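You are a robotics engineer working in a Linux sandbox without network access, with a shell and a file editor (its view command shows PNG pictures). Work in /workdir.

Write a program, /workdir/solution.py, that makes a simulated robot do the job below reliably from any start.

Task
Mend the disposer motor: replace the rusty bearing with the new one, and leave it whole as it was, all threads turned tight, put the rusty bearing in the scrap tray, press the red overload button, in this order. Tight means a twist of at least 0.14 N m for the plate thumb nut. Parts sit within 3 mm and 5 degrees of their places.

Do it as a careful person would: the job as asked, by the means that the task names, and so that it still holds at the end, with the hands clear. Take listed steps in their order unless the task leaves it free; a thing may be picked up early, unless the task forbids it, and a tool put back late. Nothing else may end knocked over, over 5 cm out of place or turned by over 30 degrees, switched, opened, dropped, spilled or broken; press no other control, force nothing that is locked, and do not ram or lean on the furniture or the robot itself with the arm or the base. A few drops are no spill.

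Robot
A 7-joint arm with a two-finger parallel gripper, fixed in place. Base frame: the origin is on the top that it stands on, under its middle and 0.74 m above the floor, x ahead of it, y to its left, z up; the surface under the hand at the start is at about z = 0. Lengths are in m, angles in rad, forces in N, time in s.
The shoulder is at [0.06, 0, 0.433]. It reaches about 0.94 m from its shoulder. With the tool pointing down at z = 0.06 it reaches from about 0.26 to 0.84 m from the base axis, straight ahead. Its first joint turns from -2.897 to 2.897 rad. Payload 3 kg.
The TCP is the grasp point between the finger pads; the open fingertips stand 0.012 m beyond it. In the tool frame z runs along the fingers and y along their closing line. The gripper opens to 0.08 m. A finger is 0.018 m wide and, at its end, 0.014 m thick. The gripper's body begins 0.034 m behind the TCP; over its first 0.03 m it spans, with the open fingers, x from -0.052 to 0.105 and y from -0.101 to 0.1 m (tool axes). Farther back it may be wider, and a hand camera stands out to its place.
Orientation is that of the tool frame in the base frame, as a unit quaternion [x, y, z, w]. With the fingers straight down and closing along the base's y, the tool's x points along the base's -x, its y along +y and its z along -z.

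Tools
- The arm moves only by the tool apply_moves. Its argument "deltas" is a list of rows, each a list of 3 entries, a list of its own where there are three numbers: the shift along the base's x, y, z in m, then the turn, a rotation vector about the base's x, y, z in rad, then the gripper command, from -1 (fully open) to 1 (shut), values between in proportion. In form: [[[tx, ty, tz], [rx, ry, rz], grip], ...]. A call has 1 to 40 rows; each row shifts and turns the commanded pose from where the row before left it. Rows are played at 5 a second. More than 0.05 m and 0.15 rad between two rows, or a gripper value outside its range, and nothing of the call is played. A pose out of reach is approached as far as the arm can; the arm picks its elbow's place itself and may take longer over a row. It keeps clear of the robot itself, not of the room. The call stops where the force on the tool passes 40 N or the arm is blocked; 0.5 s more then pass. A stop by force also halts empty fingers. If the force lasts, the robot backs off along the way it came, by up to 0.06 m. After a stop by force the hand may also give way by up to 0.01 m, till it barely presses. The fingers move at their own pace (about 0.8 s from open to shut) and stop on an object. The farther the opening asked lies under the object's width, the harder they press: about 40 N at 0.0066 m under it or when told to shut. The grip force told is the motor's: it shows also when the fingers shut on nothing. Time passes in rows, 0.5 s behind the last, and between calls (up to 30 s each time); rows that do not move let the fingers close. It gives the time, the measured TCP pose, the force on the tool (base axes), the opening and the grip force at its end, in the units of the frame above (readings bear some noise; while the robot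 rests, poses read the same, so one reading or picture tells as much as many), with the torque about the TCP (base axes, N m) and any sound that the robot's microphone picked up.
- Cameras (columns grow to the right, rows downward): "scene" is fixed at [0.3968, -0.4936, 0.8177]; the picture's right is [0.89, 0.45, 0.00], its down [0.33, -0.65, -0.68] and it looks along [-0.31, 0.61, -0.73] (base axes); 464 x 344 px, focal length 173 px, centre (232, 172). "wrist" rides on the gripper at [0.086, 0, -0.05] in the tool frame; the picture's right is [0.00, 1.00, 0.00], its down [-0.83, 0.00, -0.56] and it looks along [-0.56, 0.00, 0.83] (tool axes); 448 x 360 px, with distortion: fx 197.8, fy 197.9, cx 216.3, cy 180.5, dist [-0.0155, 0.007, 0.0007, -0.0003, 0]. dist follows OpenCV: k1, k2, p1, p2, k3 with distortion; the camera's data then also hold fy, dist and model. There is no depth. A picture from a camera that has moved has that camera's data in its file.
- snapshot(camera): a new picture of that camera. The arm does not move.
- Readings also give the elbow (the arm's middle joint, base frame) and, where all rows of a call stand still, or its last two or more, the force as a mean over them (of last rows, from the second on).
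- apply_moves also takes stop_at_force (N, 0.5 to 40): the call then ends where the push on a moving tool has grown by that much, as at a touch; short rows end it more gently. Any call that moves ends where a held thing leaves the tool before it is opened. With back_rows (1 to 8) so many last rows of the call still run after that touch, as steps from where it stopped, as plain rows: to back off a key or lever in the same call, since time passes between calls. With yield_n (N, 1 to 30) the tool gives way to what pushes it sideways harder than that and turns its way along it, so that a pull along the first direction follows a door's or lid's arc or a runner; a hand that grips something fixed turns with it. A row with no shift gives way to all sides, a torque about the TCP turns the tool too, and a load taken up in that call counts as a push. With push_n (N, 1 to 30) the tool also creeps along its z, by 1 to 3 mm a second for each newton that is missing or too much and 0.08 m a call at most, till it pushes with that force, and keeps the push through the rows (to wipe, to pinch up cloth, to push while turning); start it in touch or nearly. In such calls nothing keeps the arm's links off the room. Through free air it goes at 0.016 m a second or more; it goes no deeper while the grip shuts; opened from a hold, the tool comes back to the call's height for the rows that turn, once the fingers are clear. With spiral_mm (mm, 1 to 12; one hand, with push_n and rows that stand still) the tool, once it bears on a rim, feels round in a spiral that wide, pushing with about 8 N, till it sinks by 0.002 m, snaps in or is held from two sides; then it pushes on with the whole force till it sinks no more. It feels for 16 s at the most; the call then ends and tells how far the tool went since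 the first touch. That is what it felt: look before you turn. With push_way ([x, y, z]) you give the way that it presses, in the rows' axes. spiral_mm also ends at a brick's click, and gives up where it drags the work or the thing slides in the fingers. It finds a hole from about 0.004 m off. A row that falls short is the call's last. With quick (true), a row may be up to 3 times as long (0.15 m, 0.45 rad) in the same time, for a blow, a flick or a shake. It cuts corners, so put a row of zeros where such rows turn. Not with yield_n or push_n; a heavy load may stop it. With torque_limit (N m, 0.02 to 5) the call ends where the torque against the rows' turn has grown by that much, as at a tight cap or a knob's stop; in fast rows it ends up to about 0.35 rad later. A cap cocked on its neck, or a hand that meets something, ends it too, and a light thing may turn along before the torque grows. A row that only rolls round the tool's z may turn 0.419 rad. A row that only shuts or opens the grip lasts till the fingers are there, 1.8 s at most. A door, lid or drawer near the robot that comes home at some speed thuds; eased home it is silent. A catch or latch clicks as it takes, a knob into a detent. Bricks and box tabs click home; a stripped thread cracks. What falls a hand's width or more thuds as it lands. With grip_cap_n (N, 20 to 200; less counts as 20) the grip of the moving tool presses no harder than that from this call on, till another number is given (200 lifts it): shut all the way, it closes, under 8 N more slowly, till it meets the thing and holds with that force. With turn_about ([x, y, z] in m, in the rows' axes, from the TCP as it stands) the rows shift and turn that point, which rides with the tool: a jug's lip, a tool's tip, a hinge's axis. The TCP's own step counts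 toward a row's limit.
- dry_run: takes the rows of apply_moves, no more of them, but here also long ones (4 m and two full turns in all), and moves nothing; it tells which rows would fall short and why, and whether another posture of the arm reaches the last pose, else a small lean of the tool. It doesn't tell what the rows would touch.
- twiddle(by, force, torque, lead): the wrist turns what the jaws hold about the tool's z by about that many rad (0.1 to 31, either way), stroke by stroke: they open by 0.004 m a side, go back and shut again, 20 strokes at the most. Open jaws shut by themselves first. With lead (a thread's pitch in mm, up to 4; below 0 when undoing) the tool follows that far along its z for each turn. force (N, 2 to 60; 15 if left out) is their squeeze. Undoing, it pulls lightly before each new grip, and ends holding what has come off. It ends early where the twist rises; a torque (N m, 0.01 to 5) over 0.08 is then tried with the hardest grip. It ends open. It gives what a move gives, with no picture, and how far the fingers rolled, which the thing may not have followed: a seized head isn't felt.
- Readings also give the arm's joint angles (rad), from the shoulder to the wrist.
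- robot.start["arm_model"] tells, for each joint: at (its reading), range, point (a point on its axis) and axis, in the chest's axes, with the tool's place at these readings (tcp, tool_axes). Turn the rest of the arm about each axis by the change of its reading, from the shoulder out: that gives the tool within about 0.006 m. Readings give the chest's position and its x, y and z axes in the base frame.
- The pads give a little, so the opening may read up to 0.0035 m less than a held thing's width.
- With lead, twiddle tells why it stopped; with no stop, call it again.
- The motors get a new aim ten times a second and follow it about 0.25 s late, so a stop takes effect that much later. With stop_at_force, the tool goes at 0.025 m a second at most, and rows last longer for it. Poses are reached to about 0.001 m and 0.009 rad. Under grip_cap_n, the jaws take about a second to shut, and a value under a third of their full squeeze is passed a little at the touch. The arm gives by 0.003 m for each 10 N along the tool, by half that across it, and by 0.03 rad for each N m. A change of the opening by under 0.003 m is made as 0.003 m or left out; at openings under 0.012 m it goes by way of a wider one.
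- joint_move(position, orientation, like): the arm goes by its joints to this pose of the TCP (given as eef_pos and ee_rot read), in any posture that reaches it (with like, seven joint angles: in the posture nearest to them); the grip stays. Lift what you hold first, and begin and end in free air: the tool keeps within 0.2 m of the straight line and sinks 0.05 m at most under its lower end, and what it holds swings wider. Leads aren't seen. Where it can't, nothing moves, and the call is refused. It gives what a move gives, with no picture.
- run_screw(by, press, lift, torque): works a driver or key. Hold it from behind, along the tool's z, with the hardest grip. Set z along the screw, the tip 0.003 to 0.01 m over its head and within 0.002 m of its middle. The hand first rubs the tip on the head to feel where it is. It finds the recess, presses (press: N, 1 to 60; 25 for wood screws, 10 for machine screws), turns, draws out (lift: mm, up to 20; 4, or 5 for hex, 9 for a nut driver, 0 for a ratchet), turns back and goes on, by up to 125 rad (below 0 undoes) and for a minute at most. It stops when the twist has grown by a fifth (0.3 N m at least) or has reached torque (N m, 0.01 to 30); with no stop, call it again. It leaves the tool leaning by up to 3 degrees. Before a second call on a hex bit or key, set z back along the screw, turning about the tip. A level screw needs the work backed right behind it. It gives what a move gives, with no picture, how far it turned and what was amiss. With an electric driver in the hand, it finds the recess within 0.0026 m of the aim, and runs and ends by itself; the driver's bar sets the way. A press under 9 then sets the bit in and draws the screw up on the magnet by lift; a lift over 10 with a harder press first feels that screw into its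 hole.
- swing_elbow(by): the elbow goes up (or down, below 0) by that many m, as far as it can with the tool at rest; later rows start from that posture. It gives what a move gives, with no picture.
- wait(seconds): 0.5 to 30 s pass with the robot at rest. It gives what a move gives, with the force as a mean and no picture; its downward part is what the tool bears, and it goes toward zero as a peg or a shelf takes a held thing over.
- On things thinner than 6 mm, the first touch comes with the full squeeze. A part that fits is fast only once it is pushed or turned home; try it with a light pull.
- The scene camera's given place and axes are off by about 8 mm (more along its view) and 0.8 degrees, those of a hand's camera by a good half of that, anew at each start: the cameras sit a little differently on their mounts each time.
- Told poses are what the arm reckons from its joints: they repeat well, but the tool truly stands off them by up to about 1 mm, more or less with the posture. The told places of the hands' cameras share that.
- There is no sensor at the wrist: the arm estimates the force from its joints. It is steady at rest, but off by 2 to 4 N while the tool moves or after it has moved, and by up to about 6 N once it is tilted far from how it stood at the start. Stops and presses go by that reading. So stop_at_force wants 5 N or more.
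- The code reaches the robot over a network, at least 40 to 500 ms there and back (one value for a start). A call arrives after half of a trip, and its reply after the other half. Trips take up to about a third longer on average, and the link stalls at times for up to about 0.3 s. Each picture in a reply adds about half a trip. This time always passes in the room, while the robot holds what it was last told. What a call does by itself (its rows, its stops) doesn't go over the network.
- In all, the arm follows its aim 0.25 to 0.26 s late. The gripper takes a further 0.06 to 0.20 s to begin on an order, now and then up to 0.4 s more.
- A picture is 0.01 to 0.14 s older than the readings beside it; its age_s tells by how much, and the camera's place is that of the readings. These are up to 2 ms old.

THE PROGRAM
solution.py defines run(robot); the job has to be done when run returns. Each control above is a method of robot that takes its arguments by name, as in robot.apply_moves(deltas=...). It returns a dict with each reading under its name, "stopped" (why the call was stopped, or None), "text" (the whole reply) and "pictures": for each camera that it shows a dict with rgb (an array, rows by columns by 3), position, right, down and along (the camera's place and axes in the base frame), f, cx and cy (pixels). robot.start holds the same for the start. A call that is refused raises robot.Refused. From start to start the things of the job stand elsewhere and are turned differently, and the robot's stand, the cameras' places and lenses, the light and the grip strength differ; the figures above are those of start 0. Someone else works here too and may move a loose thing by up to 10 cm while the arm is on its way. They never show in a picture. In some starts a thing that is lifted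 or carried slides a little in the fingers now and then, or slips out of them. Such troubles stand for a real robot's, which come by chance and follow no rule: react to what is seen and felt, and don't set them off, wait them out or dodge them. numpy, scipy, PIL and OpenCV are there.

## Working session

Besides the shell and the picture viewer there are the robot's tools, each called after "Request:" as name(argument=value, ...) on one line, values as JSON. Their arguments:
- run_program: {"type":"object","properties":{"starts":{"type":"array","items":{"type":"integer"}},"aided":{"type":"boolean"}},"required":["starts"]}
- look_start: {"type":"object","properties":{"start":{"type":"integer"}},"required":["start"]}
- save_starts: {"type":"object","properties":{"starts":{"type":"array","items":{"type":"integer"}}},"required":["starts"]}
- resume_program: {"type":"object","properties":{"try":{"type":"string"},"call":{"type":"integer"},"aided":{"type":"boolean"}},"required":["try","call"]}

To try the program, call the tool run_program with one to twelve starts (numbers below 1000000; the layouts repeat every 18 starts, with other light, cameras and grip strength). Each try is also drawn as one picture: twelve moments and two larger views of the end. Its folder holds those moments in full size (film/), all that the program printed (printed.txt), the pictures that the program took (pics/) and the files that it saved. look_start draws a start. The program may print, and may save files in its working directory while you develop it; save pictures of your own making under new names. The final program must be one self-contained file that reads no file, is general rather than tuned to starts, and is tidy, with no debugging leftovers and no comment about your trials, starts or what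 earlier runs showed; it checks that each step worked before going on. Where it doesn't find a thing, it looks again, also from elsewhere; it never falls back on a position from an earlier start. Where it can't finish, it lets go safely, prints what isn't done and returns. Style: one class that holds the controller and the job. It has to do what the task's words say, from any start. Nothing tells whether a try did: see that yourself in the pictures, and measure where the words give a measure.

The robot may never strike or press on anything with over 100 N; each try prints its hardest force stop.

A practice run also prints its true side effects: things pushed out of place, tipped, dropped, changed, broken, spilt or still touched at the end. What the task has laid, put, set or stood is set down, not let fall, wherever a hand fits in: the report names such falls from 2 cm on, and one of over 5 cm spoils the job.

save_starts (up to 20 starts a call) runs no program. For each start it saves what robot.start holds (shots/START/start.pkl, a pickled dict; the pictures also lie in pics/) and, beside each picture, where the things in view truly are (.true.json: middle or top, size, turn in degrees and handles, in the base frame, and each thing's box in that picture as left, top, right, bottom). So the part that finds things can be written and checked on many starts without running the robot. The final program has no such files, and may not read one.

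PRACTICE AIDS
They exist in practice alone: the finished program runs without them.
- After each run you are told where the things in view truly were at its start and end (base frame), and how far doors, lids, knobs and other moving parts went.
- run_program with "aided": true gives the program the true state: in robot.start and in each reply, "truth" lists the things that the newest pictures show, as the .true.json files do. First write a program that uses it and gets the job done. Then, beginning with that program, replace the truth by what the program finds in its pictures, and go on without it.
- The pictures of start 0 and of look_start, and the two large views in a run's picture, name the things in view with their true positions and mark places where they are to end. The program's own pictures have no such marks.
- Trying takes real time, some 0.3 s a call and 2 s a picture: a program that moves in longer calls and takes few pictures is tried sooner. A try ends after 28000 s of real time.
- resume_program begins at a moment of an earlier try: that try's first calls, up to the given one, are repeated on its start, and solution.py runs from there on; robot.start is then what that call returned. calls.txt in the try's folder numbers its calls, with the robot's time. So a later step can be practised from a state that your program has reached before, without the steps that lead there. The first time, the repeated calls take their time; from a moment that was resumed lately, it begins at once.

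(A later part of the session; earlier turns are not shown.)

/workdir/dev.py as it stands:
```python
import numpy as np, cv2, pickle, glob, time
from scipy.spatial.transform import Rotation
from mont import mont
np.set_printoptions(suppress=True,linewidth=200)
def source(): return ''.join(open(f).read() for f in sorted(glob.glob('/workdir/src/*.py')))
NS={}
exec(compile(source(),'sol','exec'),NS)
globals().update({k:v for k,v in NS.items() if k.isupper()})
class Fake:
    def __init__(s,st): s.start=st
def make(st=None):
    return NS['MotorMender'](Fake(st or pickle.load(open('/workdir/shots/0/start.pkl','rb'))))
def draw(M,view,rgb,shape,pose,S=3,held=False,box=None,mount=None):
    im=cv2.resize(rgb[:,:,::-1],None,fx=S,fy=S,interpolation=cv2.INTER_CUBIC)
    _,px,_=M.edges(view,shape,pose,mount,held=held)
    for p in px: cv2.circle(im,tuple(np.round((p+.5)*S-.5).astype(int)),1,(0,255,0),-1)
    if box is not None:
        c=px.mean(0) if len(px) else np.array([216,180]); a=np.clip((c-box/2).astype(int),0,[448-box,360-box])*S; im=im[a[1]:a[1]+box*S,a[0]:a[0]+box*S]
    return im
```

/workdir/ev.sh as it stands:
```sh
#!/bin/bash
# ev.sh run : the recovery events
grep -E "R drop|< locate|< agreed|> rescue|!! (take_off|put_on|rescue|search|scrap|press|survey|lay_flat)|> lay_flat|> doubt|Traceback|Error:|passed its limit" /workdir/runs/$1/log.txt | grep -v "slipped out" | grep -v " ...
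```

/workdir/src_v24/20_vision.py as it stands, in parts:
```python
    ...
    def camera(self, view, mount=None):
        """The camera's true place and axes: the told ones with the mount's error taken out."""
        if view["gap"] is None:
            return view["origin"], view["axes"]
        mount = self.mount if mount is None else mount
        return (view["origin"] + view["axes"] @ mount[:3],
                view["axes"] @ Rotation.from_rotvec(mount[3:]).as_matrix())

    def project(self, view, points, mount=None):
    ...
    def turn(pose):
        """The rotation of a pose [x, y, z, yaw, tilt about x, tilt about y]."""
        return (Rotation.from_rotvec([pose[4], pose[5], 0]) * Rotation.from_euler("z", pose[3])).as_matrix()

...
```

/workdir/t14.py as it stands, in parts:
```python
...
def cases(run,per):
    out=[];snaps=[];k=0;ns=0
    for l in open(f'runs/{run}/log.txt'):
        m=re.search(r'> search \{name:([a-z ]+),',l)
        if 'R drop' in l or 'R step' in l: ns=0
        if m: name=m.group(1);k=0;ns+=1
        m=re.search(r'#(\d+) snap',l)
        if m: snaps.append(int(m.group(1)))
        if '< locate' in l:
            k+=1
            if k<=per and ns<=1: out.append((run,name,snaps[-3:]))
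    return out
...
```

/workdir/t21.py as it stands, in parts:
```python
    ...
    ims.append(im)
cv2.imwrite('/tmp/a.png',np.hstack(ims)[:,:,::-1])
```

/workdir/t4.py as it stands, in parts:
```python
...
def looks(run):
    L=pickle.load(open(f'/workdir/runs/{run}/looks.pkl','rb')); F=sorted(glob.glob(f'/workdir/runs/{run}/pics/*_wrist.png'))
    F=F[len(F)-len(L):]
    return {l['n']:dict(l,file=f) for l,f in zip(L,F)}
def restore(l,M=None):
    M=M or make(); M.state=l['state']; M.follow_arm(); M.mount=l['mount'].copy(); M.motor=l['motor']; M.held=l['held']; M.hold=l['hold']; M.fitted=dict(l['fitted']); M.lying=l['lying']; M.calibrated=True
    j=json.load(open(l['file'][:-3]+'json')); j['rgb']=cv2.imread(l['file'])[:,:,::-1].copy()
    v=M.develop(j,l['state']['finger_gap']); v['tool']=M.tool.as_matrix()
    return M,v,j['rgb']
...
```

Request:
run_program(starts=[0,1,3,4,5,7,8,10,11,12,14,15], aided=true)

```text
start 0: the program ran to its end; ended at 842 s after 458 calls; force stops 0; side effects: none; picture: runs/026_start0/film.png
truly, at the start (base frame, m): jammed disposer motor middle [0.482, 0.182, 0.083], turned -43.0 degrees; new bearing middle [0.244, 0.137, 0.01], turned -11.0 degrees; motor end plate middle [0.482, 0.182, 0.16], turned -43.0 degrees; plate thumb nut middle [0.432, 0.228, 0.16], turned -43.0 degrees; plate thumb nut middle [0.533, 0.135, 0.16], turned -43.0 degrees; jam scrap top [0.708, 0.22, 0.004], turned 19.0 degrees; red overload button middle [0.469, 0.123, 0.153], slid to -0.0 (shut 0.0, open 0.004); grinding chamber leaflet middle [0.615, 0.578, 0.813], turned 0.0 degrees
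truly, at the end (base frame, m): jammed disposer motor middle [0.482, 0.182, 0.083], turned -43.0 degrees; new bearing middle [0.244, 0.137, 0.01], turned -11.0 degrees; motor end plate middle [0.634, 0.03, 0.01], turned -128.0 degrees; plate thumb nut middle [0.452, -0.024, 0.006], turned 154.0 degrees; plate thumb nut middle [0.546, 0.095, 0.011], turned -44.0 degrees; rusty bearing middle [0.482, 0.182, 0.132], turned -43.0 degrees; jam scrap top [0.708, 0.22, 0.004], turned 19.0 degrees; red overload button middle [0.469, 0.123, 0.153], slid to -0.0 (shut 0.0, open 0.004); spare bearing tray middle [0.244, 0.137, 0.006], turned -11.0 degrees; blue work t-shirt middle [0.402, 0.477, 0.04], its own corners (two of the hem, then the upper outer ends) [[0.392, 0.36, 0.002], [0.383, 0.488, 0.002], [0.506, 0.376, 0.002], [0.331, 0.404, 0.001]], the middle of its top edge [0.426, 0.61, 0.005], 13% lying open
truly, parts that move: red overload button slides from 0 (shut) to 4 (open) mm: -0 at the start, -0 to -0 on the way, -0 at the end
EXC Enough()

start 1: the program ran to its end; ended at 847 s after 418 calls; force stops 0; side effects: none; picture: runs/026_start1/film.png
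truly, at the start (base frame, m): jammed disposer motor middle [0.46, 0.064, 0.083], turned -6.0 degrees; new bearing middle [0.256, 0.088, 0.01], turned 1.0 degrees; motor end plate middle [0.46, 0.064, 0.16], turned -6.0 degrees; plate thumb nut middle [0.391, 0.071, 0.16], turned -6.0 degrees; plate thumb nut middle [0.528, 0.057, 0.16], turned -6.0 degrees; jam scrap top [0.665, 0.113, 0.004], turned -21.0 degrees; red overload button middle [0.484, 0.009, 0.153], slid to -0.0 (shut 0.0, open 0.004)
truly, at the end (base frame, m): jammed disposer motor middle [0.46, 0.063, 0.083], turned -6.0 degrees; new bearing middle [0.256, 0.088, 0.01], turned 1.0 degrees; bronze collar middle [0.459, 0.033, 0.118], turned -25.0 degrees; motor end plate middle [0.644, -0.048, 0.01], turned 46.0 degrees; plate thumb nut middle [0.547, -0.129, 0.006], turned 64.0 degrees; plate thumb nut middle [0.475, -0.14, 0.006], turned -80.0 degrees; rusty bearing middle [0.46, 0.063, 0.132], turned 6.0 degrees; jam scrap top [0.665, 0.113, 0.004], turned -21.0 degrees; red overload button middle [0.485, 0.008, 0.153], slid to -0.0 (shut 0.0, open 0.004); scrap tray middle [0.665, 0.113, 0.011], turned -21.0 degrees; spare bearing tray middle [0.256, 0.088, 0.006], turned 1.0 degrees
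truly, parts that move: red overload button slides from 0 (shut) to 4 (open) mm: -0 at the start, -0 to -0 on the way, -0 at the end
EXC Enough()

start 3: the program ran to its end; ended at 879 s after 452 calls; force stops 0; side effects: none; picture: runs/026_start3/film.png
truly, at the start (base frame, m): jammed disposer motor middle [0.48, 0.222, 0.083], turned -4.0 degrees; new bearing middle [0.219, 0.144, 0.01], turned 2.0 degrees; motor end plate middle [0.48, 0.222, 0.16], turned -4.0 degrees; plate thumb nut middle [0.411, 0.226, 0.16], turned -4.0 degrees; plate thumb nut middle [0.549, 0.217, 0.16], turned -4.0 degrees; jam scrap top [0.713, 0.228, 0.004], turned -20.0 degrees; red overload button middle [0.507, 0.168, 0.153], slid to -0.0 (shut 0.0, open 0.004)
truly, at the end (base frame, m): jammed disposer motor middle [0.475, 0.22, 0.083], turned -6.0 degrees; new bearing middle [0.219, 0.144, 0.01], turned 2.0 degrees; bronze collar middle [0.54, 0.194, 0.125], turned -110.0 degrees; motor end plate middle [0.552, 0.021, 0.01], turned 52.0 degrees; plate thumb nut middle [0.655, 0.101, 0.006], turned -138.0 degrees; plate thumb nut middle [0.425, 0.015, 0.006], turned 122.0 degrees; rusty bearing middle [0.475, 0.219, 0.132], turned -6.0 degrees; jam scrap top [0.713, 0.228, 0.004], turned -20.0 degrees; red overload button middle [0.5, 0.165, 0.153], slid to -0.0 (shut 0.0, open 0.004); scrap tray middle [0.713, 0.228, 0.011], turned -20.0 degrees; disposer motor leaflet middle [0.735, 0.458, 0.133], turned -6.0 degrees; blue work t-shirt middle [0.352, 0.477, 0.04], its own corners (two of the hem, then the upper outer ends) [[0.342, 0.36, 0.002], [0.333, 0.488, 0.002], [0.456, 0.376, 0.002], [0.281, 0.404, 0.001]], the middle of its top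 edge [0.376, 0.611, 0.005], 13% lying open
truly, parts that move: red overload button slides from 0 (shut) to 4 (open) mm: -0 at the start, -0 to -0 on the way, -0 at the end
EXC Enough()

start 4: the program ran to its end; ended at 778 s after 429 calls; force stops 0; side effects: none; picture: runs/026_start4/film.png
truly, at the start (base frame, m): jammed disposer motor middle [0.183, 0.42, 0.083], turned 59.0 degrees; new bearing middle [-0.057, 0.262, 0.01], turned 17.0 degrees; motor end plate middle [0.183, 0.42, 0.16], turned 59.0 degrees; plate thumb nut middle [0.148, 0.361, 0.16], turned 59.0 degrees; plate thumb nut middle [0.219, 0.479, 0.16], turned 59.0 degrees; jam scrap top [0.348, 0.56, 0.004], turned 64.0 degrees; blue work t-shirt middle [-0.159, 0.515, 0.04], its own corners (two of the hem, then the upper outer ends) [[-0.084, 0.425, 0.002], [-0.18, 0.51, 0.002], [-0.015, 0.518, 0.002], [-0.158, 0.414, 0.001]], the middle of its top edge [-0.237, 0.626, 0.005], 13% lying open; grinding chamber leaflet middle [-0.081, 0.738, 0.813], turned 45.0 degrees
truly, at the end (base frame, m): jammed disposer motor middle [0.183, 0.42, 0.083], turned 59.0 degrees; new bearing middle [-0.057, 0.262, 0.01], turned 17.0 degrees; bronze collar middle [0.213, 0.427, 0.118], turned 117.0 degrees; motor end plate middle [0.392, 0.381, 0.01], turned 115.0 degrees; plate thumb nut middle [0.334, 0.268, 0.006], turned -13.0 degrees; plate thumb nut middle [0.439, 0.5, 0.006], turned 34.0 degrees; rusty bearing middle [0.183, 0.42, 0.132], turned 59.0 degrees; jam scrap top [0.348, 0.56, 0.004], turned 64.0 degrees; red overload button middle [0.243, 0.419, 0.153], slid to -0.0 (shut 0.0, open 0.004); scrap tray middle [0.348, 0.56, 0.011], turned 64.0 degrees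; spare bearing tray middle [-0.057, 0.262, 0.006], turned 17.0 degrees
truly, parts that move: red overload button slides from 0 (shut) to 4 (open) mm: -0 at the start, -0 to -0 on the way, -0 at the end
EXC Enough()

start 5: the program ran to its end; ended at 833 s after 411 calls; force stops 1, the hardest at 40 N; side effects: none; picture: runs/026_start5/film.png
truly, at the start (base frame, m): jammed disposer motor middle [0.251, 0.47, 0.083], turned 54.0 degrees; new bearing middle [0.061, 0.25, 0.01], turned 56.0 degrees; motor end plate middle [0.251, 0.47, 0.16], turned 54.0 degrees; plate thumb nut middle [0.211, 0.414, 0.16], turned 54.0 degrees; plate thumb nut middle [0.292, 0.526, 0.16], turned 54.0 degrees; jam scrap top [0.419, 0.623, 0.004], turned 36.0 degrees; red overload button middle [0.311, 0.464, 0.153], slid to -0.0 (shut 0.0, open 0.004)
truly, at the end (base frame, m): jammed disposer motor middle [0.251, 0.47, 0.083], turned 54.0 degrees; new bearing middle [0.061, 0.25, 0.01], turned 56.0 degrees; bronze collar middle [0.265, 0.449, 0.125], turned 30.0 degrees; motor end plate middle [0.477, 0.455, 0.01], turned 98.0 degrees; plate thumb nut middle [0.41, 0.327, 0.006], turned -68.0 degrees; plate thumb nut middle [0.39, 0.353, 0.006], turned -11.0 degrees; rusty bearing middle [0.251, 0.47, 0.132], turned 17.0 degrees; jam scrap top [0.419, 0.623, 0.004], turned 36.0 degrees; blue work t-shirt middle [-0.089, 0.586, 0.04], its own corners (two of the hem, then the upper outer ends) [[-0.013, 0.496, 0.002], [-0.11, 0.58, 0.002], [0.056, 0.588, 0.002], [-0.087, 0.484, 0.001]], the middle of its top edge [-0.166, 0.697, 0.005], 13% lying open; spare bearing tray middle [0.061, 0.25, 0.006], turned 56.0 degrees; disposer motor leaflet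 middle [0.192, 0.833, 0.133], turned 45.0 degrees
truly, parts that move: red overload button slides from 0 (shut) to 4 (open) mm: -0 at the start, -0 to -0 on the way, -0 at the end
EXC Enough()

start 7: the program ran to its end; ended at 946 s after 446 calls; force stops 0; side effects: none; picture: runs/026_start7/film.png
truly, at the start (base frame, m): jammed disposer motor middle [0.505, 0.115, 0.083], turned -5.0 degrees; new bearing middle [0.284, 0.132, 0.01], turned -34.0 degrees; motor end plate middle [0.505, 0.115, 0.16], turned -5.0 degrees; plate thumb nut middle [0.436, 0.12, 0.16], turned -5.0 degrees; plate thumb nut middle [0.574, 0.109, 0.16], turned -5.0 degrees; jam scrap top [0.779, 0.049, 0.004], turned 31.0 degrees; red overload button middle [0.531, 0.06, 0.153], slid to -0.0 (shut 0.0, open 0.004)
truly, at the end (base frame, m): jammed disposer motor middle [0.505, 0.114, 0.083], turned -5.0 degrees; new bearing middle [0.284, 0.132, 0.01], turned -34.0 degrees; bronze collar middle [0.523, 0.091, 0.118], turned 74.0 degrees; motor end plate middle [0.553, -0.093, 0.01], turned 46.0 degrees; plate thumb nut middle [0.668, -0.022, 0.006], turned -40.0 degrees; rusty bearing middle [0.505, 0.114, 0.132], turned -5.0 degrees; jam scrap top [0.779, 0.049, 0.004], turned 31.0 degrees; blue work t-shirt middle [0.402, 0.377, 0.04], its own corners (two of the hem, then the upper outer ends) [[0.392, 0.26, 0.002], [0.383, 0.388, 0.002], [0.506, 0.276, 0.002], [0.331, 0.304, 0.001]], the middle of its top edge [0.426, 0.51, 0.005], 13% lying open; disposer motor leaflet middle [0.75, 0.356, 0.133], turned -5.0 degrees; spare bearing tray middle [0.284, 0.132, 0.006], turned -34.0 degrees
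truly, parts that move: red overload button slides from 0 (shut) to 4 (open) mm: -0 at the start, -0 to -0 on the way, -0 at the end
EXC Enough()

start 8: the program ran to its end; ended at 847 s after 453 calls; force stops 0; side effects: none; picture: runs/026_start8/film.png
truly, at the start (base frame, m): jammed disposer motor middle [0.523, 0.099, 0.083], turned -55.0 degrees; new bearing middle [0.239, 0.109, 0.01], turned -17.0 degrees; motor end plate middle [0.523, 0.099, 0.16], turned -55.0 degrees; plate thumb nut middle [0.483, 0.155, 0.16], turned -55.0 degrees; plate thumb nut middle [0.563, 0.043, 0.16], turned -55.0 degrees; jam scrap top [0.753, 0.209, 0.004], turned 5.0 degrees; red overload button middle [0.498, 0.044, 0.153], slid to -0.0 (shut 0.0, open 0.004)
truly, at the end (base frame, m): jammed disposer motor middle [0.523, 0.099, 0.083], turned -55.0 degrees; new bearing middle [0.239, 0.109, 0.01], turned -17.0 degrees; bronze collar middle [0.519, 0.072, 0.118], turned 51.0 degrees; motor end plate middle [0.691, -0.03, 0.01], turned -134.0 degrees; rusty bearing middle [0.523, 0.099, 0.132], turned -49.0 degrees; jam scrap top [0.753, 0.209, 0.004], turned 5.0 degrees; blue work t-shirt middle [0.402, 0.427, 0.04], its own corners (two of the hem, then the upper outer ends) [[0.392, 0.31, 0.002], [0.383, 0.438, 0.002], [0.506, 0.326, 0.002], [0.331, 0.354, 0.001]], the middle of its top edge [0.426, 0.56, 0.005], 13% lying open; disposer motor leaflet middle [0.761, 0.405, 0.133], turned 3.0 degrees; scrap tray middle [0.753, 0.209, 0.011], turned 5.0 degrees; spare bearing tray middle [0.239, 0.109, 0.006], turned -17.0 degrees
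truly, parts that move: red overload button slides from 0 (shut) to 4 (open) mm: -0 at the start, -0 to -0 on the way, -0 at the end
EXC Enough()

start 10: the program ran to its end; ended at 794 s after 396 calls; force stops 0; side effects: none; picture: runs/026_start10/film.png
truly, at the start (base frame, m): jammed disposer motor middle [0.399, 0.15, 0.083], turned -6.0 degrees; new bearing middle [0.204, 0.156, 0.01], turned -4.0 degrees; motor end plate middle [0.399, 0.15, 0.16], turned -6.0 degrees; plate thumb nut middle [0.33, 0.157, 0.16], turned -6.0 degrees; plate thumb nut middle [0.467, 0.143, 0.16], turned -6.0 degrees; jam scrap top [0.629, 0.212, 0.004], turned -47.0 degrees; red overload button middle [0.423, 0.095, 0.153], slid to -0.0 (shut 0.0, open 0.004)
truly, at the end (base frame, m): jammed disposer motor middle [0.399, 0.15, 0.083], turned -6.0 degrees; new bearing middle [0.204, 0.156, 0.01], turned -4.0 degrees; bronze collar middle [0.389, 0.123, 0.118], turned -6.0 degrees; motor end plate middle [0.584, 0.031, 0.01], turned 52.0 degrees; plate thumb nut middle [0.487, -0.056, 0.006], turned -91.0 degrees; plate thumb nut middle [0.539, -0.091, 0.006], turned -116.0 degrees; rusty bearing middle [0.399, 0.151, 0.132], turned -6.0 degrees; jam scrap top [0.629, 0.212, 0.004], turned -47.0 degrees; red overload button middle [0.423, 0.095, 0.153], slid to -0.0 (shut 0.0, open 0.004); spare bearing tray middle [0.204, 0.156, 0.006], turned -4.0 degrees; scrap tray middle [0.629, 0.212, 0.011], turned -47.0 degrees; blue work t-shirt middle [0.352, 0.427, 0.04], its own corners (two of the hem, then the upper outer ends) [[0.342, 0.31, 0.002], [0.333, 0.438, 0.002], [0.456, 0.326, 0.002], [0.281, 0.354, 0.001]], the middle of its top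 edge [0.376, 0.56, 0.005], 13% lying open
truly, parts that move: red overload button slides from 0 (shut) to 4 (open) mm: -0 at the start, -0 to -0 on the way, -0 at the end
EXC Enough()

start 11: the program ran to its end; ended at 827 s after 425 calls; force stops 0; side effects: none; picture: runs/026_start11/film.png
truly, at the start (base frame, m): jammed disposer motor middle [0.276, 0.47, 0.083], turned 65.0 degrees; new bearing middle [-0.009, 0.279, 0.01], turned 51.0 degrees; motor end plate middle [0.276, 0.47, 0.16], turned 65.0 degrees; plate thumb nut middle [0.246, 0.408, 0.16], turned 65.0 degrees; plate thumb nut middle [0.306, 0.532, 0.16], turned 65.0 degrees; jam scrap top [0.432, 0.621, 0.004], turned 45.0 degrees
truly, at the end (base frame, m): jammed disposer motor middle [0.276, 0.47, 0.083], turned 64.0 degrees; new bearing middle [-0.009, 0.279, 0.01], turned 51.0 degrees; bronze collar middle [0.29, 0.441, 0.125], turned 24.0 degrees; motor end plate middle [0.5, 0.47, 0.01], turned 97.0 degrees; rusty bearing middle [0.276, 0.471, 0.132], turned 65.0 degrees; jam scrap top [0.432, 0.621, 0.004], turned 45.0 degrees; spare bearing tray middle [-0.009, 0.279, 0.006], turned 51.0 degrees; scrap tray middle [0.432, 0.621, 0.011], turned 45.0 degrees; blue work t-shirt middle [-0.089, 0.586, 0.04], its own corners (two of the hem, then the upper outer ends) [[-0.013, 0.496, 0.002], [-0.11, 0.58, 0.002], [0.056, 0.588, 0.002], [-0.087, 0.484, 0.001]], the middle of its top edge [-0.166, 0.697, 0.005], 13% lying open
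truly, parts that move: red overload button slides from 0 (shut) to 4 (open) mm: -0 at the start, -0 to -0 on the way, -0 at the end
off collar the collar could not be lifted

start 12: the program ran to its end; ended at 1365 s after 697 calls; force stops 0; side effects: none; picture: runs/026_start12/film.png
truly, at the start (base frame, m): jammed disposer motor middle [0.493, 0.15, 0.083], turned -37.0 degrees; new bearing middle [0.204, 0.082, 0.01], turned -17.0 degrees; motor end plate middle [0.493, 0.15, 0.16], turned -37.0 degrees; plate thumb nut middle [0.438, 0.191, 0.16], turned -37.0 degrees; plate thumb nut middle [0.548, 0.108, 0.16], turned -37.0 degrees; jam scrap top [0.77, 0.13, 0.004], turned 36.0 degrees; red overload button middle [0.486, 0.09, 0.153], slid to -0.0 (shut 0.0, open 0.004)
truly, at the end (base frame, m): jammed disposer motor middle [0.493, 0.15, 0.083], turned -37.0 degrees; new bearing middle [0.493, 0.15, 0.132], turned 41.0 degrees; bronze collar middle [0.526, 0.09, 0.125], turned 29.0 degrees; motor end plate middle [0.629, -0.017, 0.01], turned -134.0 degrees; plate thumb nut middle [0.437, -0.058, 0.006], turned -21.0 degrees; plate thumb nut middle [0.814, -0.019, 0.01], turned -169.0 degrees; rusty bearing middle [0.469, -0.123, 0.006], turned -112.0 degrees; jam scrap top [0.77, 0.13, 0.004], turned 36.0 degrees; red overload button middle [0.485, 0.09, 0.153], slid to -0.0 (shut 0.0, open 0.004); disposer motor leaflet middle [0.73, 0.431, 0.133], turned 5.0 degrees; scrap tray middle [0.77, 0.13, 0.011], turned 36.0 degrees; blue work t-shirt middle [0.352, 0.427, 0.04], its own corners (two of the hem, then the upper outer ends) [[0.342, 0.31, 0.002], [0.333, 0.438, 0.002], [0.456, 0.326, 0.002], [0.281, 0.354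, 0.001]], the middle of its top edge [0.376, 0.56, 0.005], 13% lying open
truly, parts that move: red overload button slides from 0 (shut) to 4 (open) mm: -0 at the start, -0 to -0 on the way, -0 at the end
EXC Enough()

start 14: the program ran to its end; ended at 727 s after 411 calls; force stops 0; side effects: none; picture: runs/026_start14/film.png
truly, at the start (base frame, m): jammed disposer motor middle [0.516, 0.197, 0.083], turned 19.0 degrees; new bearing middle [0.191, 0.181, 0.01], turned 28.0 degrees; motor end plate middle [0.516, 0.197, 0.16], turned 19.0 degrees; plate thumb nut middle [0.451, 0.174, 0.16], turned 19.0 degrees; plate thumb nut middle [0.582, 0.22, 0.16], turned 19.0 degrees; jam scrap top [0.774, 0.2, 0.004], turned -38.0 degrees; red overload button middle [0.562, 0.158, 0.153], slid to -0.0 (shut 0.0, open 0.004)
truly, at the end (base frame, m): jammed disposer motor middle [0.517, 0.197, 0.083], turned 19.0 degrees; new bearing middle [0.191, 0.181, 0.01], turned 28.0 degrees; bronze collar middle [0.531, 0.167, 0.125], turned 26.0 degrees; motor end plate middle [0.404, -0.003, 0.01], turned 51.0 degrees; plate thumb nut middle [0.536, 0.042, 0.01], turned 108.0 degrees; rusty bearing middle [0.516, 0.197, 0.132], turned 20.0 degrees; jam scrap top [0.774, 0.2, 0.004], turned -38.0 degrees; spare bearing tray middle [0.191, 0.181, 0.006], turned 28.0 degrees; blue work t-shirt middle [0.352, 0.477, 0.04], its own corners (two of the hem, then the upper outer ends) [[0.342, 0.36, 0.002], [0.333, 0.488, 0.002], [0.456, 0.376, 0.002], [0.281, 0.404, 0.001]], the middle of its top edge [0.376, 0.61, 0.005], 13% lying open
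truly, parts that move: red overload button slides from 0 (shut) to 4 (open) mm: -0 at the start, -0 to -0 on the way, -0 at the end
EXC Enough()

start 15: the program ran to its end; ended at 880 s after 492 calls; force stops 0; side effects: jam worn was dropped, not set down; rusty bearing was let fall 7 cm into its place; picture: runs/026_start15/film.png
truly, at the start (base frame, m): jammed disposer motor middle [0.563, 0.109, 0.083], turned 44.0 degrees; new bearing middle [0.299, 0.119, 0.01], turned 27.0 degrees; motor end plate middle [0.563, 0.109, 0.16], turned 44.0 degrees; plate thumb nut middle [0.514, 0.061, 0.16], turned 44.0 degrees; plate thumb nut middle [0.613, 0.157, 0.16], turned 44.0 degrees; jam scrap top [0.793, 0.153, 0.004], turned 19.0 degrees; blue work t-shirt middle [0.402, 0.427, 0.04], its own corners (two of the hem, then the upper outer ends) [[0.392, 0.31, 0.002], [0.383, 0.438, 0.002], [0.506, 0.326, 0.002], [0.331, 0.354, 0.001]], the middle of its top edge [0.426, 0.56, 0.005], 13% lying open
truly, at the end (base frame, m): jammed disposer motor middle [0.563, 0.109, 0.083], turned 44.0 degrees; new bearing middle [0.299, 0.119, 0.01], turned 27.0 degrees; motor end plate middle [0.444, -0.066, 0.01], turned 40.0 degrees; rusty bearing middle [0.55, 0.121, 0.13], turned 54.0 degrees; jam scrap top [0.793, 0.153, 0.004], turned 19.0 degrees; disposer motor leaflet middle [0.791, 0.386, 0.133], turned -4.0 degrees; blue work t-shirt middle [0.402, 0.427, 0.04], its own corners (two of the hem, then the upper outer ends) [[0.392, 0.31, 0.002], [0.383, 0.438, 0.002], [0.506, 0.326, 0.002], [0.331, 0.354, 0.001]], the middle of its top edge [0.426, 0.56, 0.005], 13% lying open; scrap tray middle [0.793, 0.153, 0.011], turned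 19.0 degrees; spare bearing tray middle [0.299, 0.119, 0.006], turned 27.0 degrees
truly, parts that move: red overload button slides from 0 (shut) to 4 (open) mm: -0 at the start, -0 to -0 on the way, -0 at the end
EXC Enough()
```

```bash
cd /workdir; for s in 0 1 3 4 5 7 8 10 11 12 14 15; do echo "== $s"; ./ev.sh 026_start$s 330 | grep drop; done; grep -A75 "R drop collar" runs/026_start4/log.txt | grep -vE "fit|sightings" | sed -e "s/('disposer.*('bronze collar'/(col/" | cut -c1-190 | tail -42
```

```text
== 0
 drop far nut 0.081 L0.11,z0.160,a0.57 A1.16 L0.70,z0.018,a0.95 RESC !! rescue ('the far nut could not be lifted') A0.88 L0.56,z0.016,a0.99 RESC LAY A2.67 
 drop collar 0.024 L0.57,z0.125,a0.03 RESC !! rescue ('the collar could not be lifted') L0.47,z0.125,a0.02 A0.34 L0.42,z0.028,a0.07 A0.51 L0.51,z0.026,a0.23 RESC !! rescue ('the collar could not be lifted') A0.37 L0.43,z0.011,a0.19 L0.44,z0.126,a0.03 A0.35 L0.51,z0.029,a0.26 RESC !! rescue ('the collar could not be lifted') L0.4
== 1
 drop far nut 0.076 L0.76,z0.161,a0.99 RESC LAY A2.65 
 drop collar 0.043 L0.50,z0.126,a0.60 RESC !! rescue ('the collar could not be lifted') L0.43,z0.126,a0.67 L0.56,z0.125,a0.67 RESC !! rescue ('the collar could not be lifted') L0.34,z0.125,a0.62 L0.49,z0.135,a0.70 A0.24 L0.50,z0.017,a0.88 RESC !! rescue ('the collar could not be lifted') L0.45,z0.027,a0.20 A0.20 L0.47,z0.028,a0.
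== 3
 drop far nut 0.075 L0.70,z0.160,a0.99 RESC LAY A2.76 
 drop collar 0.066 L0.52,z0.124,a0.18 RESC !! rescue ('the collar could not be lifted') L0.31,z0.132,a0.08 A0.21 L0.50,z0.017,a0.97 RESC !! rescue ('the collar could not be lifted') L0.46,z0.029,a0.11 L0.46,z0.027,a0.22 A0.40 L0.37,z0.029,a0.07 L0.30,z0.131,a0.05 A0.35 L0.44,z0.015,a0.10 A0.20 L0.40,z0.017,a0.90 A0.13 L0.46,z0.0
== 4
 drop far nut 0.079 L0.78,z0.160,a0.99 RESC LAY A2.76 
 drop collar 0.041 L0.64,z0.120,a0.99 RESC !! rescue ('the collar could not be lifted') L0.47,z0.117,a0.99 A0.58 L0.44,z0.029,a0.02 A0.38 L0.50,z0.131,a0.85 RESC !! rescue ('the collar could not be lifted') L0.50,z0.121,a0.99 RESC !! rescue ('the collar could not be lifted') L0.39,z0.121,a0.99 A0.37 L0.42,z0.031,a0.02 A0.39 L0.5
== 5
 drop far nut 0.084 A0.98 L0.33,z0.013,a0.94 A2.66 
 drop collar 0.028 L0.47,z0.126,a0.05 L0.92,z0.028,a0.16 RESC !! rescue ('the collar could not be lifted') L0.49,z0.126,a0.04 L0.55,z0.125,a0.01 RESC FORCE40 !! rescue ('the collar could not be lifted') L0.43,z0.125,a0.02 A0.21 L0.54,z0.029,a0.11 RESC !! rescue ('the hand finds no way down to the place') L0.42,z0.125,a0.04 A0.34
== 7
 drop far nut 0.084 A0.26 L0.09,z0.164,a0.22 A2.70 L0.81,z0.006,a0.99 RESC LAY A2.57 
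 drop collar 0.02 A0.30 L0.68,z0.119,a0.99 RESC !! rescue ('the collar could not be lifted') A0.26 L0.54,z0.118,a0.99 RESC !! rescue ('the collar could not be lifted') A0.28 L0.43,z0.118,a1.00 L0.46,z0.018,a0.99 A0.41 L0.58,z0.130,a0.87 RESC !! rescue ('the collar could not be lifted') A0.27 L0.42,z0.118,a0.99 A0.38 L0.51,z0.017
== 8
 drop far nut 0.096 A0.80 L0.75,z0.026,a0.94 RESC LAY A2.72 
 drop collar 0.048 L0.53,z0.127,a0.60 RESC !! rescue ('the collar could not be lifted') L0.59,z0.118,a0.99 RESC !! rescue ('the collar could not be lifted') L0.49,z0.117,a0.99 A0.18 L0.52,z0.029,a0.17 RESC !! rescue ('the collar could not be lifted') L0.44,z0.116,a0.99 A0.18 L0.45,z0.026,a0.16 L0.46,z0.017,a0.95 L0.37,z0.138,a0.
== 10
 drop far nut 0.105 A2.21 L0.73,z0.025,a0.96 RESC LAY A2.64 
 drop collar 0.017 L0.73,z0.119,a0.99 RESC !! rescue ('the collar could not be lifted') L0.59,z0.118,a0.99 RESC !! rescue ('the collar could not be lifted') L0.48,z0.118,a0.99 L0.49,z0.031,a0.11 A0.18 L0.42,z0.027,a0.04 A0.20 L0.48,z0.018,a0.96 A0.39 L0.41,z0.030,a0.29 A0.24 L0.44,z0.032,a0.20 A0.30 L0.34,z0.030,a0.32 RESC !! re
== 11
 drop far nut 0.096 A2.66 
 drop collar 0.036 L0.56,z0.126,a0.01 RESC !! rescue ('the collar could not be lifted') L0.46,z0.125,a0.01 L0.52,z0.028,a0.20 RESC !! rescue ('the collar could not be lifted') L0.47,z0.124,a0.02 A0.21 L0.45,z0.029,a0.26 A0.17 L0.54,z0.038,a0.17 RESC !! rescue ('the collar could not be lifted') L0.46,z0.125,a0.00 A0.17 L0.44,z0.0
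== 12
 drop far nut 0.086 L0.10,z0.174,a0.99 A0.84 L0.73,z0.017,a0.98 RESC !! rescue ('the far nut could not be lifted') A0.80 L0.60,z0.017,a0.99 RESC !! rescue ('the far nut could not be lifted') A0.39 L0.49,z0.016,a0.99 A0.43 L0.25,z0.013,a0.17 A1.20 L0.19,z0.023,a0.97 L0.11,z0.153,a0.55 A0.40 L0.34,z0.013,a0.21 A0.53 L0.21,z0.024,a
 drop collar 0.093 A1.94 L0.16,z0.124,a0.18 A2.89 L0.78,z0.014,a0.98 RESC LAY A2.90 
 drop rusty bearing 0.099 A1.31 L0.54,z0.023,a0.99 RESC LAY A2.62 
 drop collar 0.071 L0.54,z0.124,a0.26 RESC !! rescue ('the collar could not be lifted') L0.45,z0.125,a0.26 A0.66 L0.50,z0.029,a0.35 RESC !! rescue ('the collar could not be lifted') L0.45,z0.124,a0.26 A0.81 L0.48,z0.027,a0.26 A0.45 L0.35,z0.031,a0.07 A0.14 L0.53,z0.044,a0.00 RESC !! rescue ('the collar could not be lifted') L0.4
== 14
 drop far nut 0.089 A0.33 L0.20,z0.011,a0.06 A1.38 
 drop collar 0.04 L0.52,z0.126,a0.49 RESC !! rescue ('the collar could not be lifted') L0.48,z0.125,a0.01 L0.44,z0.026,a0.18 L0.46,z0.017,a0.95 A0.38 L0.46,z0.029,a0.04 A0.72 L0.44,z0.029,a0.07 A0.31 L0.48,z0.028,a0.31 A0.29 L0.43,z0.030,a0.35 RESC !! rescue ('the arm was stopped on its way: out of reach') L0.47,z0.124,a0.00 A0.
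== 15
 drop far nut 0.102 A2.29 L0.79,z0.017,a0.93 RESC !! rescue ('the far nut could not be lifted') A2.39 L0.85,z0.006,a0.99 RESC LAY A2.56 
 drop collar 0.079 L0.79,z0.155,a1.00 RESC LAY A2.84 
 drop rusty bearing 0.036 L0.44,z0.129,a0.02 L0.47,z0.034,a0.20 A0.42 L0.44,z0.032,a0.09 L0.37,z0.031,a0.15 A0.21 L0.40,z0.037,a0.23 L0.35,z0.145,a0.03 A0.48 L0.44,z0.032,a0.07 RESC !! rescue ('the rusty bearing could not be lifted') A0.44 L0.47,z0.031,a0.17 L0.43,z0.129,a0.01 L0.42,z0.033,a0.01 A0.20 L0.54,z0.034,a0.18 RESC !! 
 #260 apply t=462 n=3 {'stop_at_force': 15} p=[0.2119 0.4262 0.2048] f=[-2.4,-0.3,1.8] tz=-0.06 gap=0.04 j=[1.6,0.2,-0.3,2.6,0.2,0.4,0.6]
 < go_down [0.2112 0.4260 0.2050 0.5000 0.0000]
 #261 apply t=463 n=3  p=[0.2119 0.4262 0.2048] f=[-2.6,-0.2,1.9] tz=-0.04 gap=0.04 j=[1.6,0.2,-0.3,2.6,0.2,0.4,0.6]
 #262 apply t=464 n=2  p=[0.2109 0.4258 0.2049] f=[-1.4,-0.6,1.4] tz=-0.04 gap=0.04 j=[1.6,0.2,-0.3,2.6,0.1,0.4,0.6]
 #263 apply t=469 n=22 {'stop_at_force': 8} p=[0.2112 0.4259 0.1442] f=[0.4,-1.2,2.5] tz=-0.14 gap=0.04 j=[1.5,0.4,-0.2,2.5,0.3,0.3,0.5]
 #264 apply t=470 n=4  p=[0.2107 0.4267 0.1443] f=[-0.1,-1.5,2.1] tz=-0.16 gap=0.0 j=[1.5,0.4,-0.2,2.5,0.3,0.3,0.5]
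 #265 apply t=472 n=3  p=[0.2110 0.4263 0.1441] f=[-0.7,-1.6,1.8] tz=-0.09 gap=0.02 j=[1.5,0.4,-0.2,2.5,0.3,0.3,0.5]
 #266 apply t=473 n=3  p=[0.2112 0.4258 0.2054] f=[0.3,-1.0,2.1] tz=-0.08 gap=0.02 j=[1.6,0.2,-0.4,2.6,0.1,0.4,0.6]
 !! rescue RuntimeError('the collar could not be lifted')
#267 apply t=475 n=5  p=[0.2110 0.4260 0.2151] f=[0.1,-1.8,1.4] tz=-0.13 gap=0.02 j=[1.6,0.2,-0.4,2.6,0.1,0.4,0.6]
> search {name:collar,pose:[0.2112 0.4260 0.1142 0.0000 0.0000 0.0000],lost:True,misses:(([0.2112 0.4260 0.1202],0.5))}
 #268 apply t=477 n=3  p=[0.2110 0.4260 0.2150] f=[0.2,-1.8,1.4] tz=-0.10 gap=0.0799 j=[1.6,0.2,-0.4,2.6,0.1,0.4,0.6]
 #269 apply t=479 n=9  p=[0.1420 0.4512 0.2159] f=[1.4,-0.5,2.7] tz=-0.11 gap=0.0799 j=[1.6,0.4,-0.2,2.1,0.1,1.2,-0.1]
 #270 snap (col, [0.213, 0.427, 0.118], 117.0, 180) ('otor end plate', [0.392, 0.381, 0.01], 115.0) ('late thumb nut', [0.334, 0.268, 0.006], -13.0) ('late thumb nut', [0.439, 0.5, 0.006], 3
 #271 apply t=481 n=4  p=[0.2093 0.5103 0.2160] f=[-1.1,-1.0,2.0] tz=-0.03 gap=0.0799 j=[1.5,0.6,-0.2,1.8,0.1,1.4,-0.1]
 #272 snap (col, [0.213, 0.427, 0.118], 117.0, 180) ('otor end plate', [0.392, 0.381, 0.01], 115.0) ('late thumb nut', [0.334, 0.268, 0.006], -13.0) ('late thumb nut', [0.439, 0.5, 0.006], 3
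 #273 apply t=482 n=4  p=[0.2338 0.4246 0.2153] f=[0.4,-0.7,0.7] tz=-0.10 gap=0.0799 j=[1.5,0.4,-0.3,2.1,0.1,1.2,-0.1]
 #274 snap (col, [0.213, 0.427, 0.118], 117.0, 180) ('otor end plate', [0.392, 0.381, 0.01], 115.0) ('late thumb nut', [0.334, 0.268, 0.006], -13.0) ('late thumb nut', [0.439, 0.5, 0.006], 3
 < agreed_sighting (0,[0.0000 0.0000 0.0000 0.0000 0.0000 0.0000])
 < locate (0.4784,[0.2114 0.4267 0.1171],[0.0032 0.0307 0.9995])
 #275 apply t=489 n=5  p=[0.3405 0.4921 0.2506] f=[-1.1,0.2,3.1] tz=-0.03 gap=0.0799 j=[1.3,0.6,-0.3,1.6,0.2,1.5,-0.1]
 #276 snap (col, [0.213, 0.427, 0.118], 117.0, 180) ('otor end plate', [0.392, 0.381, 0.01], 115.0) ('late thumb nut', [0.334, 0.268, 0.006], -13.0) ('late thumb nut', [0.439, 0.5, 0.006], 3
 #277 apply t=491 n=3  p=[0.3886 0.5255 0.2509] f=[-1.0,-0.3,3.5] tz=-0.17 gap=0.0799 j=[1.2,0.8,-0.3,1.3,0.2,1.6,-0.1]
 #278 snap (col, [0.213, 0.427, 0.118], 117.0, 180) ('otor end plate', [0.392, 0.381, 0.01], 115.0) ('late thumb nut', [0.334, 0.268, 0.006], -13.0) ('late thumb nut', [0.439, 0.5, 0.006], 3
 #279 apply t=492 n=3  p=[0.4294 0.4638 0.2506] f=[-1.1,-0.6,0.4] tz=-0.15 gap=0.0799 j=[1.2,0.7,-0.4,1.5,0.2,1.6,-0.1]
 #280 snap (col, [0.213, 0.427, 0.118], 117.0, 180) ('otor end plate', [0.392, 0.381, 0.01], 115.0) ('late thumb nut', [0.334, 0.268, 0.006], -13.0) ('late thumb nut', [0.439, 0.5, 0.006], 3
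 < agreed_sighting (0.583,[0.2906 0.4493 0.0001 0.0000 0.0000 0.0000])
 < locate (0.4416,[0.2792 0.4651 0.0295],[-0.5329 -0.8459 0.0217])
 #281 apply t=501 n=8  p=[0.1893 0.6059 0.2504] f=[-2.0,-0.4,1.4] tz=0.00 gap=0.0799 j=[1.5,0.8,-0.2,1.3,0.1,1.6,-0.1]
 #282 snap (col, [0.213, 0.427, 0.118], 117.0, 180) ('otor end plate', [0.392, 0.381, 0.01], 115.0) ('late thumb nut', [0.334, 0.268, 0.006], -13.0) ('late thumb nut', [0.439, 0.5, 0.006], 3
 #283 apply t=502 n=3  p=[0.2336 0.5944 0.2506] f=[-0.6,-0.5,2.2] tz=0.10 gap=0.0799 j=[1.4,0.8,-0.2,1.3,0.1,1.6,-0.1]
 #284 snap (col, [0.213, 0.427, 0.118], 117.0, 180) ('otor end plate', [0.392, 0.381, 0.01], 115.0) ('late thumb nut', [0.334, 0.268, 0.006], -13.0) ('late thumb nut', [0.439, 0.5, 0.006], 3
 #285 apply t=503 n=3  p=[0.2759 0.5804 0.2506] f=[-2.0,0.0,1.3] tz=-0.03 gap=0.0799 j=[1.4,0.8,-0.2,1.3,0.1,1.6,-0.1]
 #286 snap (col, [0.213, 0.427, 0.118], 117.0, 180) ('otor end plate', [0.392, 0.381, 0.01], 115.0) ('late thumb nut', [0.334, 0.268, 0.006], -13.0) ('late thumb nut', [0.439, 0.5, 0.006], 3
 < agreed_sighting (0.3858,[0.0175 0.6500 0.0002 0.0000 0.0000 0.0000])
 < locate (0.508,[0.2110 0.4340 0.1317],[0.1805 0.4817 0.8575])
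< search ([0.2110 0.4340 0.1317],[0.1805 0.4817 0.8575])
> rescue {name:collar,pose:[0.2110 0.4340 0.1257 0.0000 0.0000 0.0000],lost:True,misses:(([0.2112 0.4260 0.1202],0.5))} [0.2110 0.4340 0.1317] [0.1805 0.4817 0.8575]
 #287 apply t=511 n=3  p=[0.2756 0.5805 0.2505] f=[-2.0,-0.2,1.4] tz=-0.01 gap=0.04 j=[1.4,0.8,-0.2,1.3,0.1,1.6,-0.1]
 #288 dry every row is in reach
 #289 apply t=516 n=19  p=[0.2106 0.4332 0.2169] f=[-0.8,-1.5,1.5] tz=-0.24 gap=0.04 j=[1.2,0.2,0.1,2.5,-0.0,0.4,-2.4]
 #290 dry every row is in reach
```

```bash
cd /workdir && cat > t23.py <<'E'
from t4 import *
import re
ims=[]
for s,k in ((4,0),(4,1),(5,0),(11,2),(3,0),(15,1)):
    run=f'026_start{s}'; T=open(f'runs/{run}/log.txt').read(); i=T.index('R drop rusty' if s==15 else 'R drop collar')
    n=int(re.findall(r'#(\d+) snap',T[i:])[k]); l=looks(run)[n]; M,v,rgb=restore(l)
    c=M.project(v,np.r_[M.motor[:2],.135]).astype(int); h=105
    im=cv2.copyMakeBorder(rgb,h,h,h,h,cv2.BORDER_CONSTANT)[c[1]:c[1]+2*h,c[0]:c[0]+2*h]
    im=(255*(im/255.)**.65).astype(np.uint8)
    ims.append(cv2.resize(im,(480,480),interpolation=cv2.INTER_CUBIC))
    t=[t for t in l['truth'] if ('rusty' if s==15 else 'collar') in t['name']]
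    print(s,n,[( (np.array(x['centre'])-np.r_[M.motor[:2],0])@M.turn(M.motor),x.get('tilt'),x['yaw']) for x in t], M.camera(v)[0].round(3))
cv2.imwrite('/tmp/a.png',np.vstack([np.hstack(ims[:3]),np.hstack(ims[3:])])[:,:,::-1])
E
python3 t23.py
```

```text
4 251 [(array([ 0.02248779, -0.0216849 ,  0.118     ]), 180, 117.0)] [0.127 0.407 0.306]
4 253 [(array([ 0.02248779, -0.0216849 ,  0.118     ]), 180, 117.0)] [0.191 0.467 0.306]
5 227 [(array([-0.01303854, -0.02031957,  0.125     ]), 90, 31.0)] [0.204 0.464 0.295]
11 228 [(array([-0.02374626, -0.02368303,  0.125     ]), 90, 24.0)] [0.301 0.429 0.301]
3 258 [(array([ 0.06157071, -0.01477989,  0.125     ]), 90, -121.0)] [0.437 0.248 0.292]
15 323 [(array([-0.00129344,  0.01887707,  0.13      ]), 90, 54.0)] [0.612 0.124 0.29 ]
```

View /tmp/a.png

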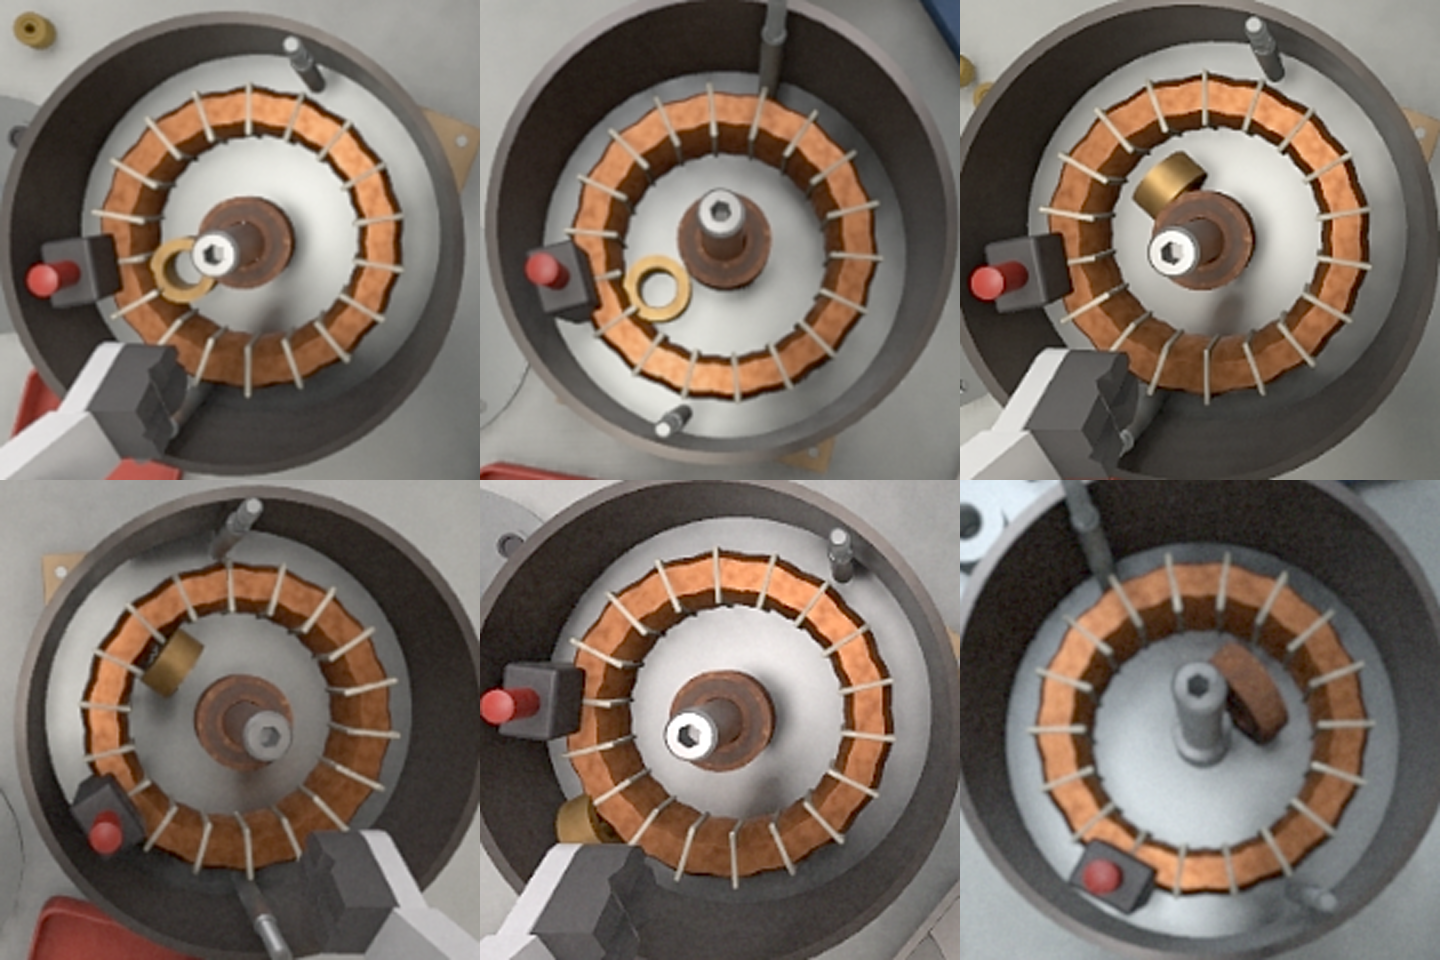

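```bash
cd /workdir && cat > t24.py <<'E'
from t4 import *
import re
# radial colour profile of the winding in plan views at several heights
run='026_start15'; T=open(f'runs/{run}/log.txt').read(); i=T.index('R drop rusty'); L=looks(run)
ims=[]
for n in re.findall(r'#(\d+) snap',T[i:])[:3]:
    l=L[int(n)]; M,v,rgb=restore(l); k=5; h=75
    c=M.project(v,np.r_[M.motor[:2],.125]).astype(int)
    im=cv2.resize((255*(rgb[c[1]-h:c[1]+h,c[0]-h:c[0]+h]/255.)**.7).astype(np.uint8),None,fx=3.2,fy=3.2,interpolation=cv2.INTER_CUBIC); k=3.2
    a=np.linspace(0,6.28,70)
    for r,z,col in ((.044,.1305,(0,255,0)),(.057,.1305,(0,255,0)),(.044,.112,(0,0,255)),(.057,.112,(0,0,255)),(.077,.112,(255,0,255))):
        for p in M.project(v,np.column_stack([M.motor[0]+r*np.cos(a),M.motor[1]+r*np.sin(a),z+0*a])):
            cv2.circle(im,tuple(((p-c+h+.5)*k-.5).round().astype(int).tolist()),1,col,-1)
    ims.append(im)
row=[]
for s,key in ((5,'0.92'),(11,'0.52'),(0,'0.51'),(1,'0.50'),(7,'0.46'),(12,'0.50')):
    run=f'026_start{s}'; T=open(f'runs/{run}/log.txt').read(); T=T[T.index('R drop collar'):]
    m=next(m for m in re.finditer(r'< locate \(([\d.]+),\[([^]]*)\],\[([^]]*)\]',T) if m.group(1).startswith(key) and float(m.group(2).split()[2])<.05)
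    P=np.array(m.group(2).split(),float); L=looks(run); col=[]
    for n in re.findall(r'#(\d+) snap',T[:m.start()])[-3:]:
        M,v,rgb=restore(L[int(n)]); c=M.project(v,P).astype(int); h=24
        col.append(cv2.resize(cv2.copyMakeBorder(rgb,99,99,99,99,0)[99+c[1]-h:99+c[1]+h,99+c[0]-h:99+c[0]+h],(160,160),interpolation=cv2.INTER_CUBIC))
    print(s,m.group(1),((P-np.r_[M.motor[:2],0])@M.turn(M.motor)).round(3))
    row.append(np.hstack(col))
cv2.imwrite('/tmp/a.png',np.vstack([np.hstack(ims),np.hstack(row[:3]),np.hstack(row[3:])])[:,:,::-1])
E
python3 t24.py
```

```text
5 0.9276 [-0.03  -0.086  0.028]
11 0.5285 [-0.091  0.002  0.029]
0 0.5153 [0.09  0.053 0.026]
1 0.502 [ 0.041 -0.202  0.018]
7 0.4677 [ 0.169 -0.13   0.018]
12 0.5041 [ 0.09  -0.012  0.029]
```

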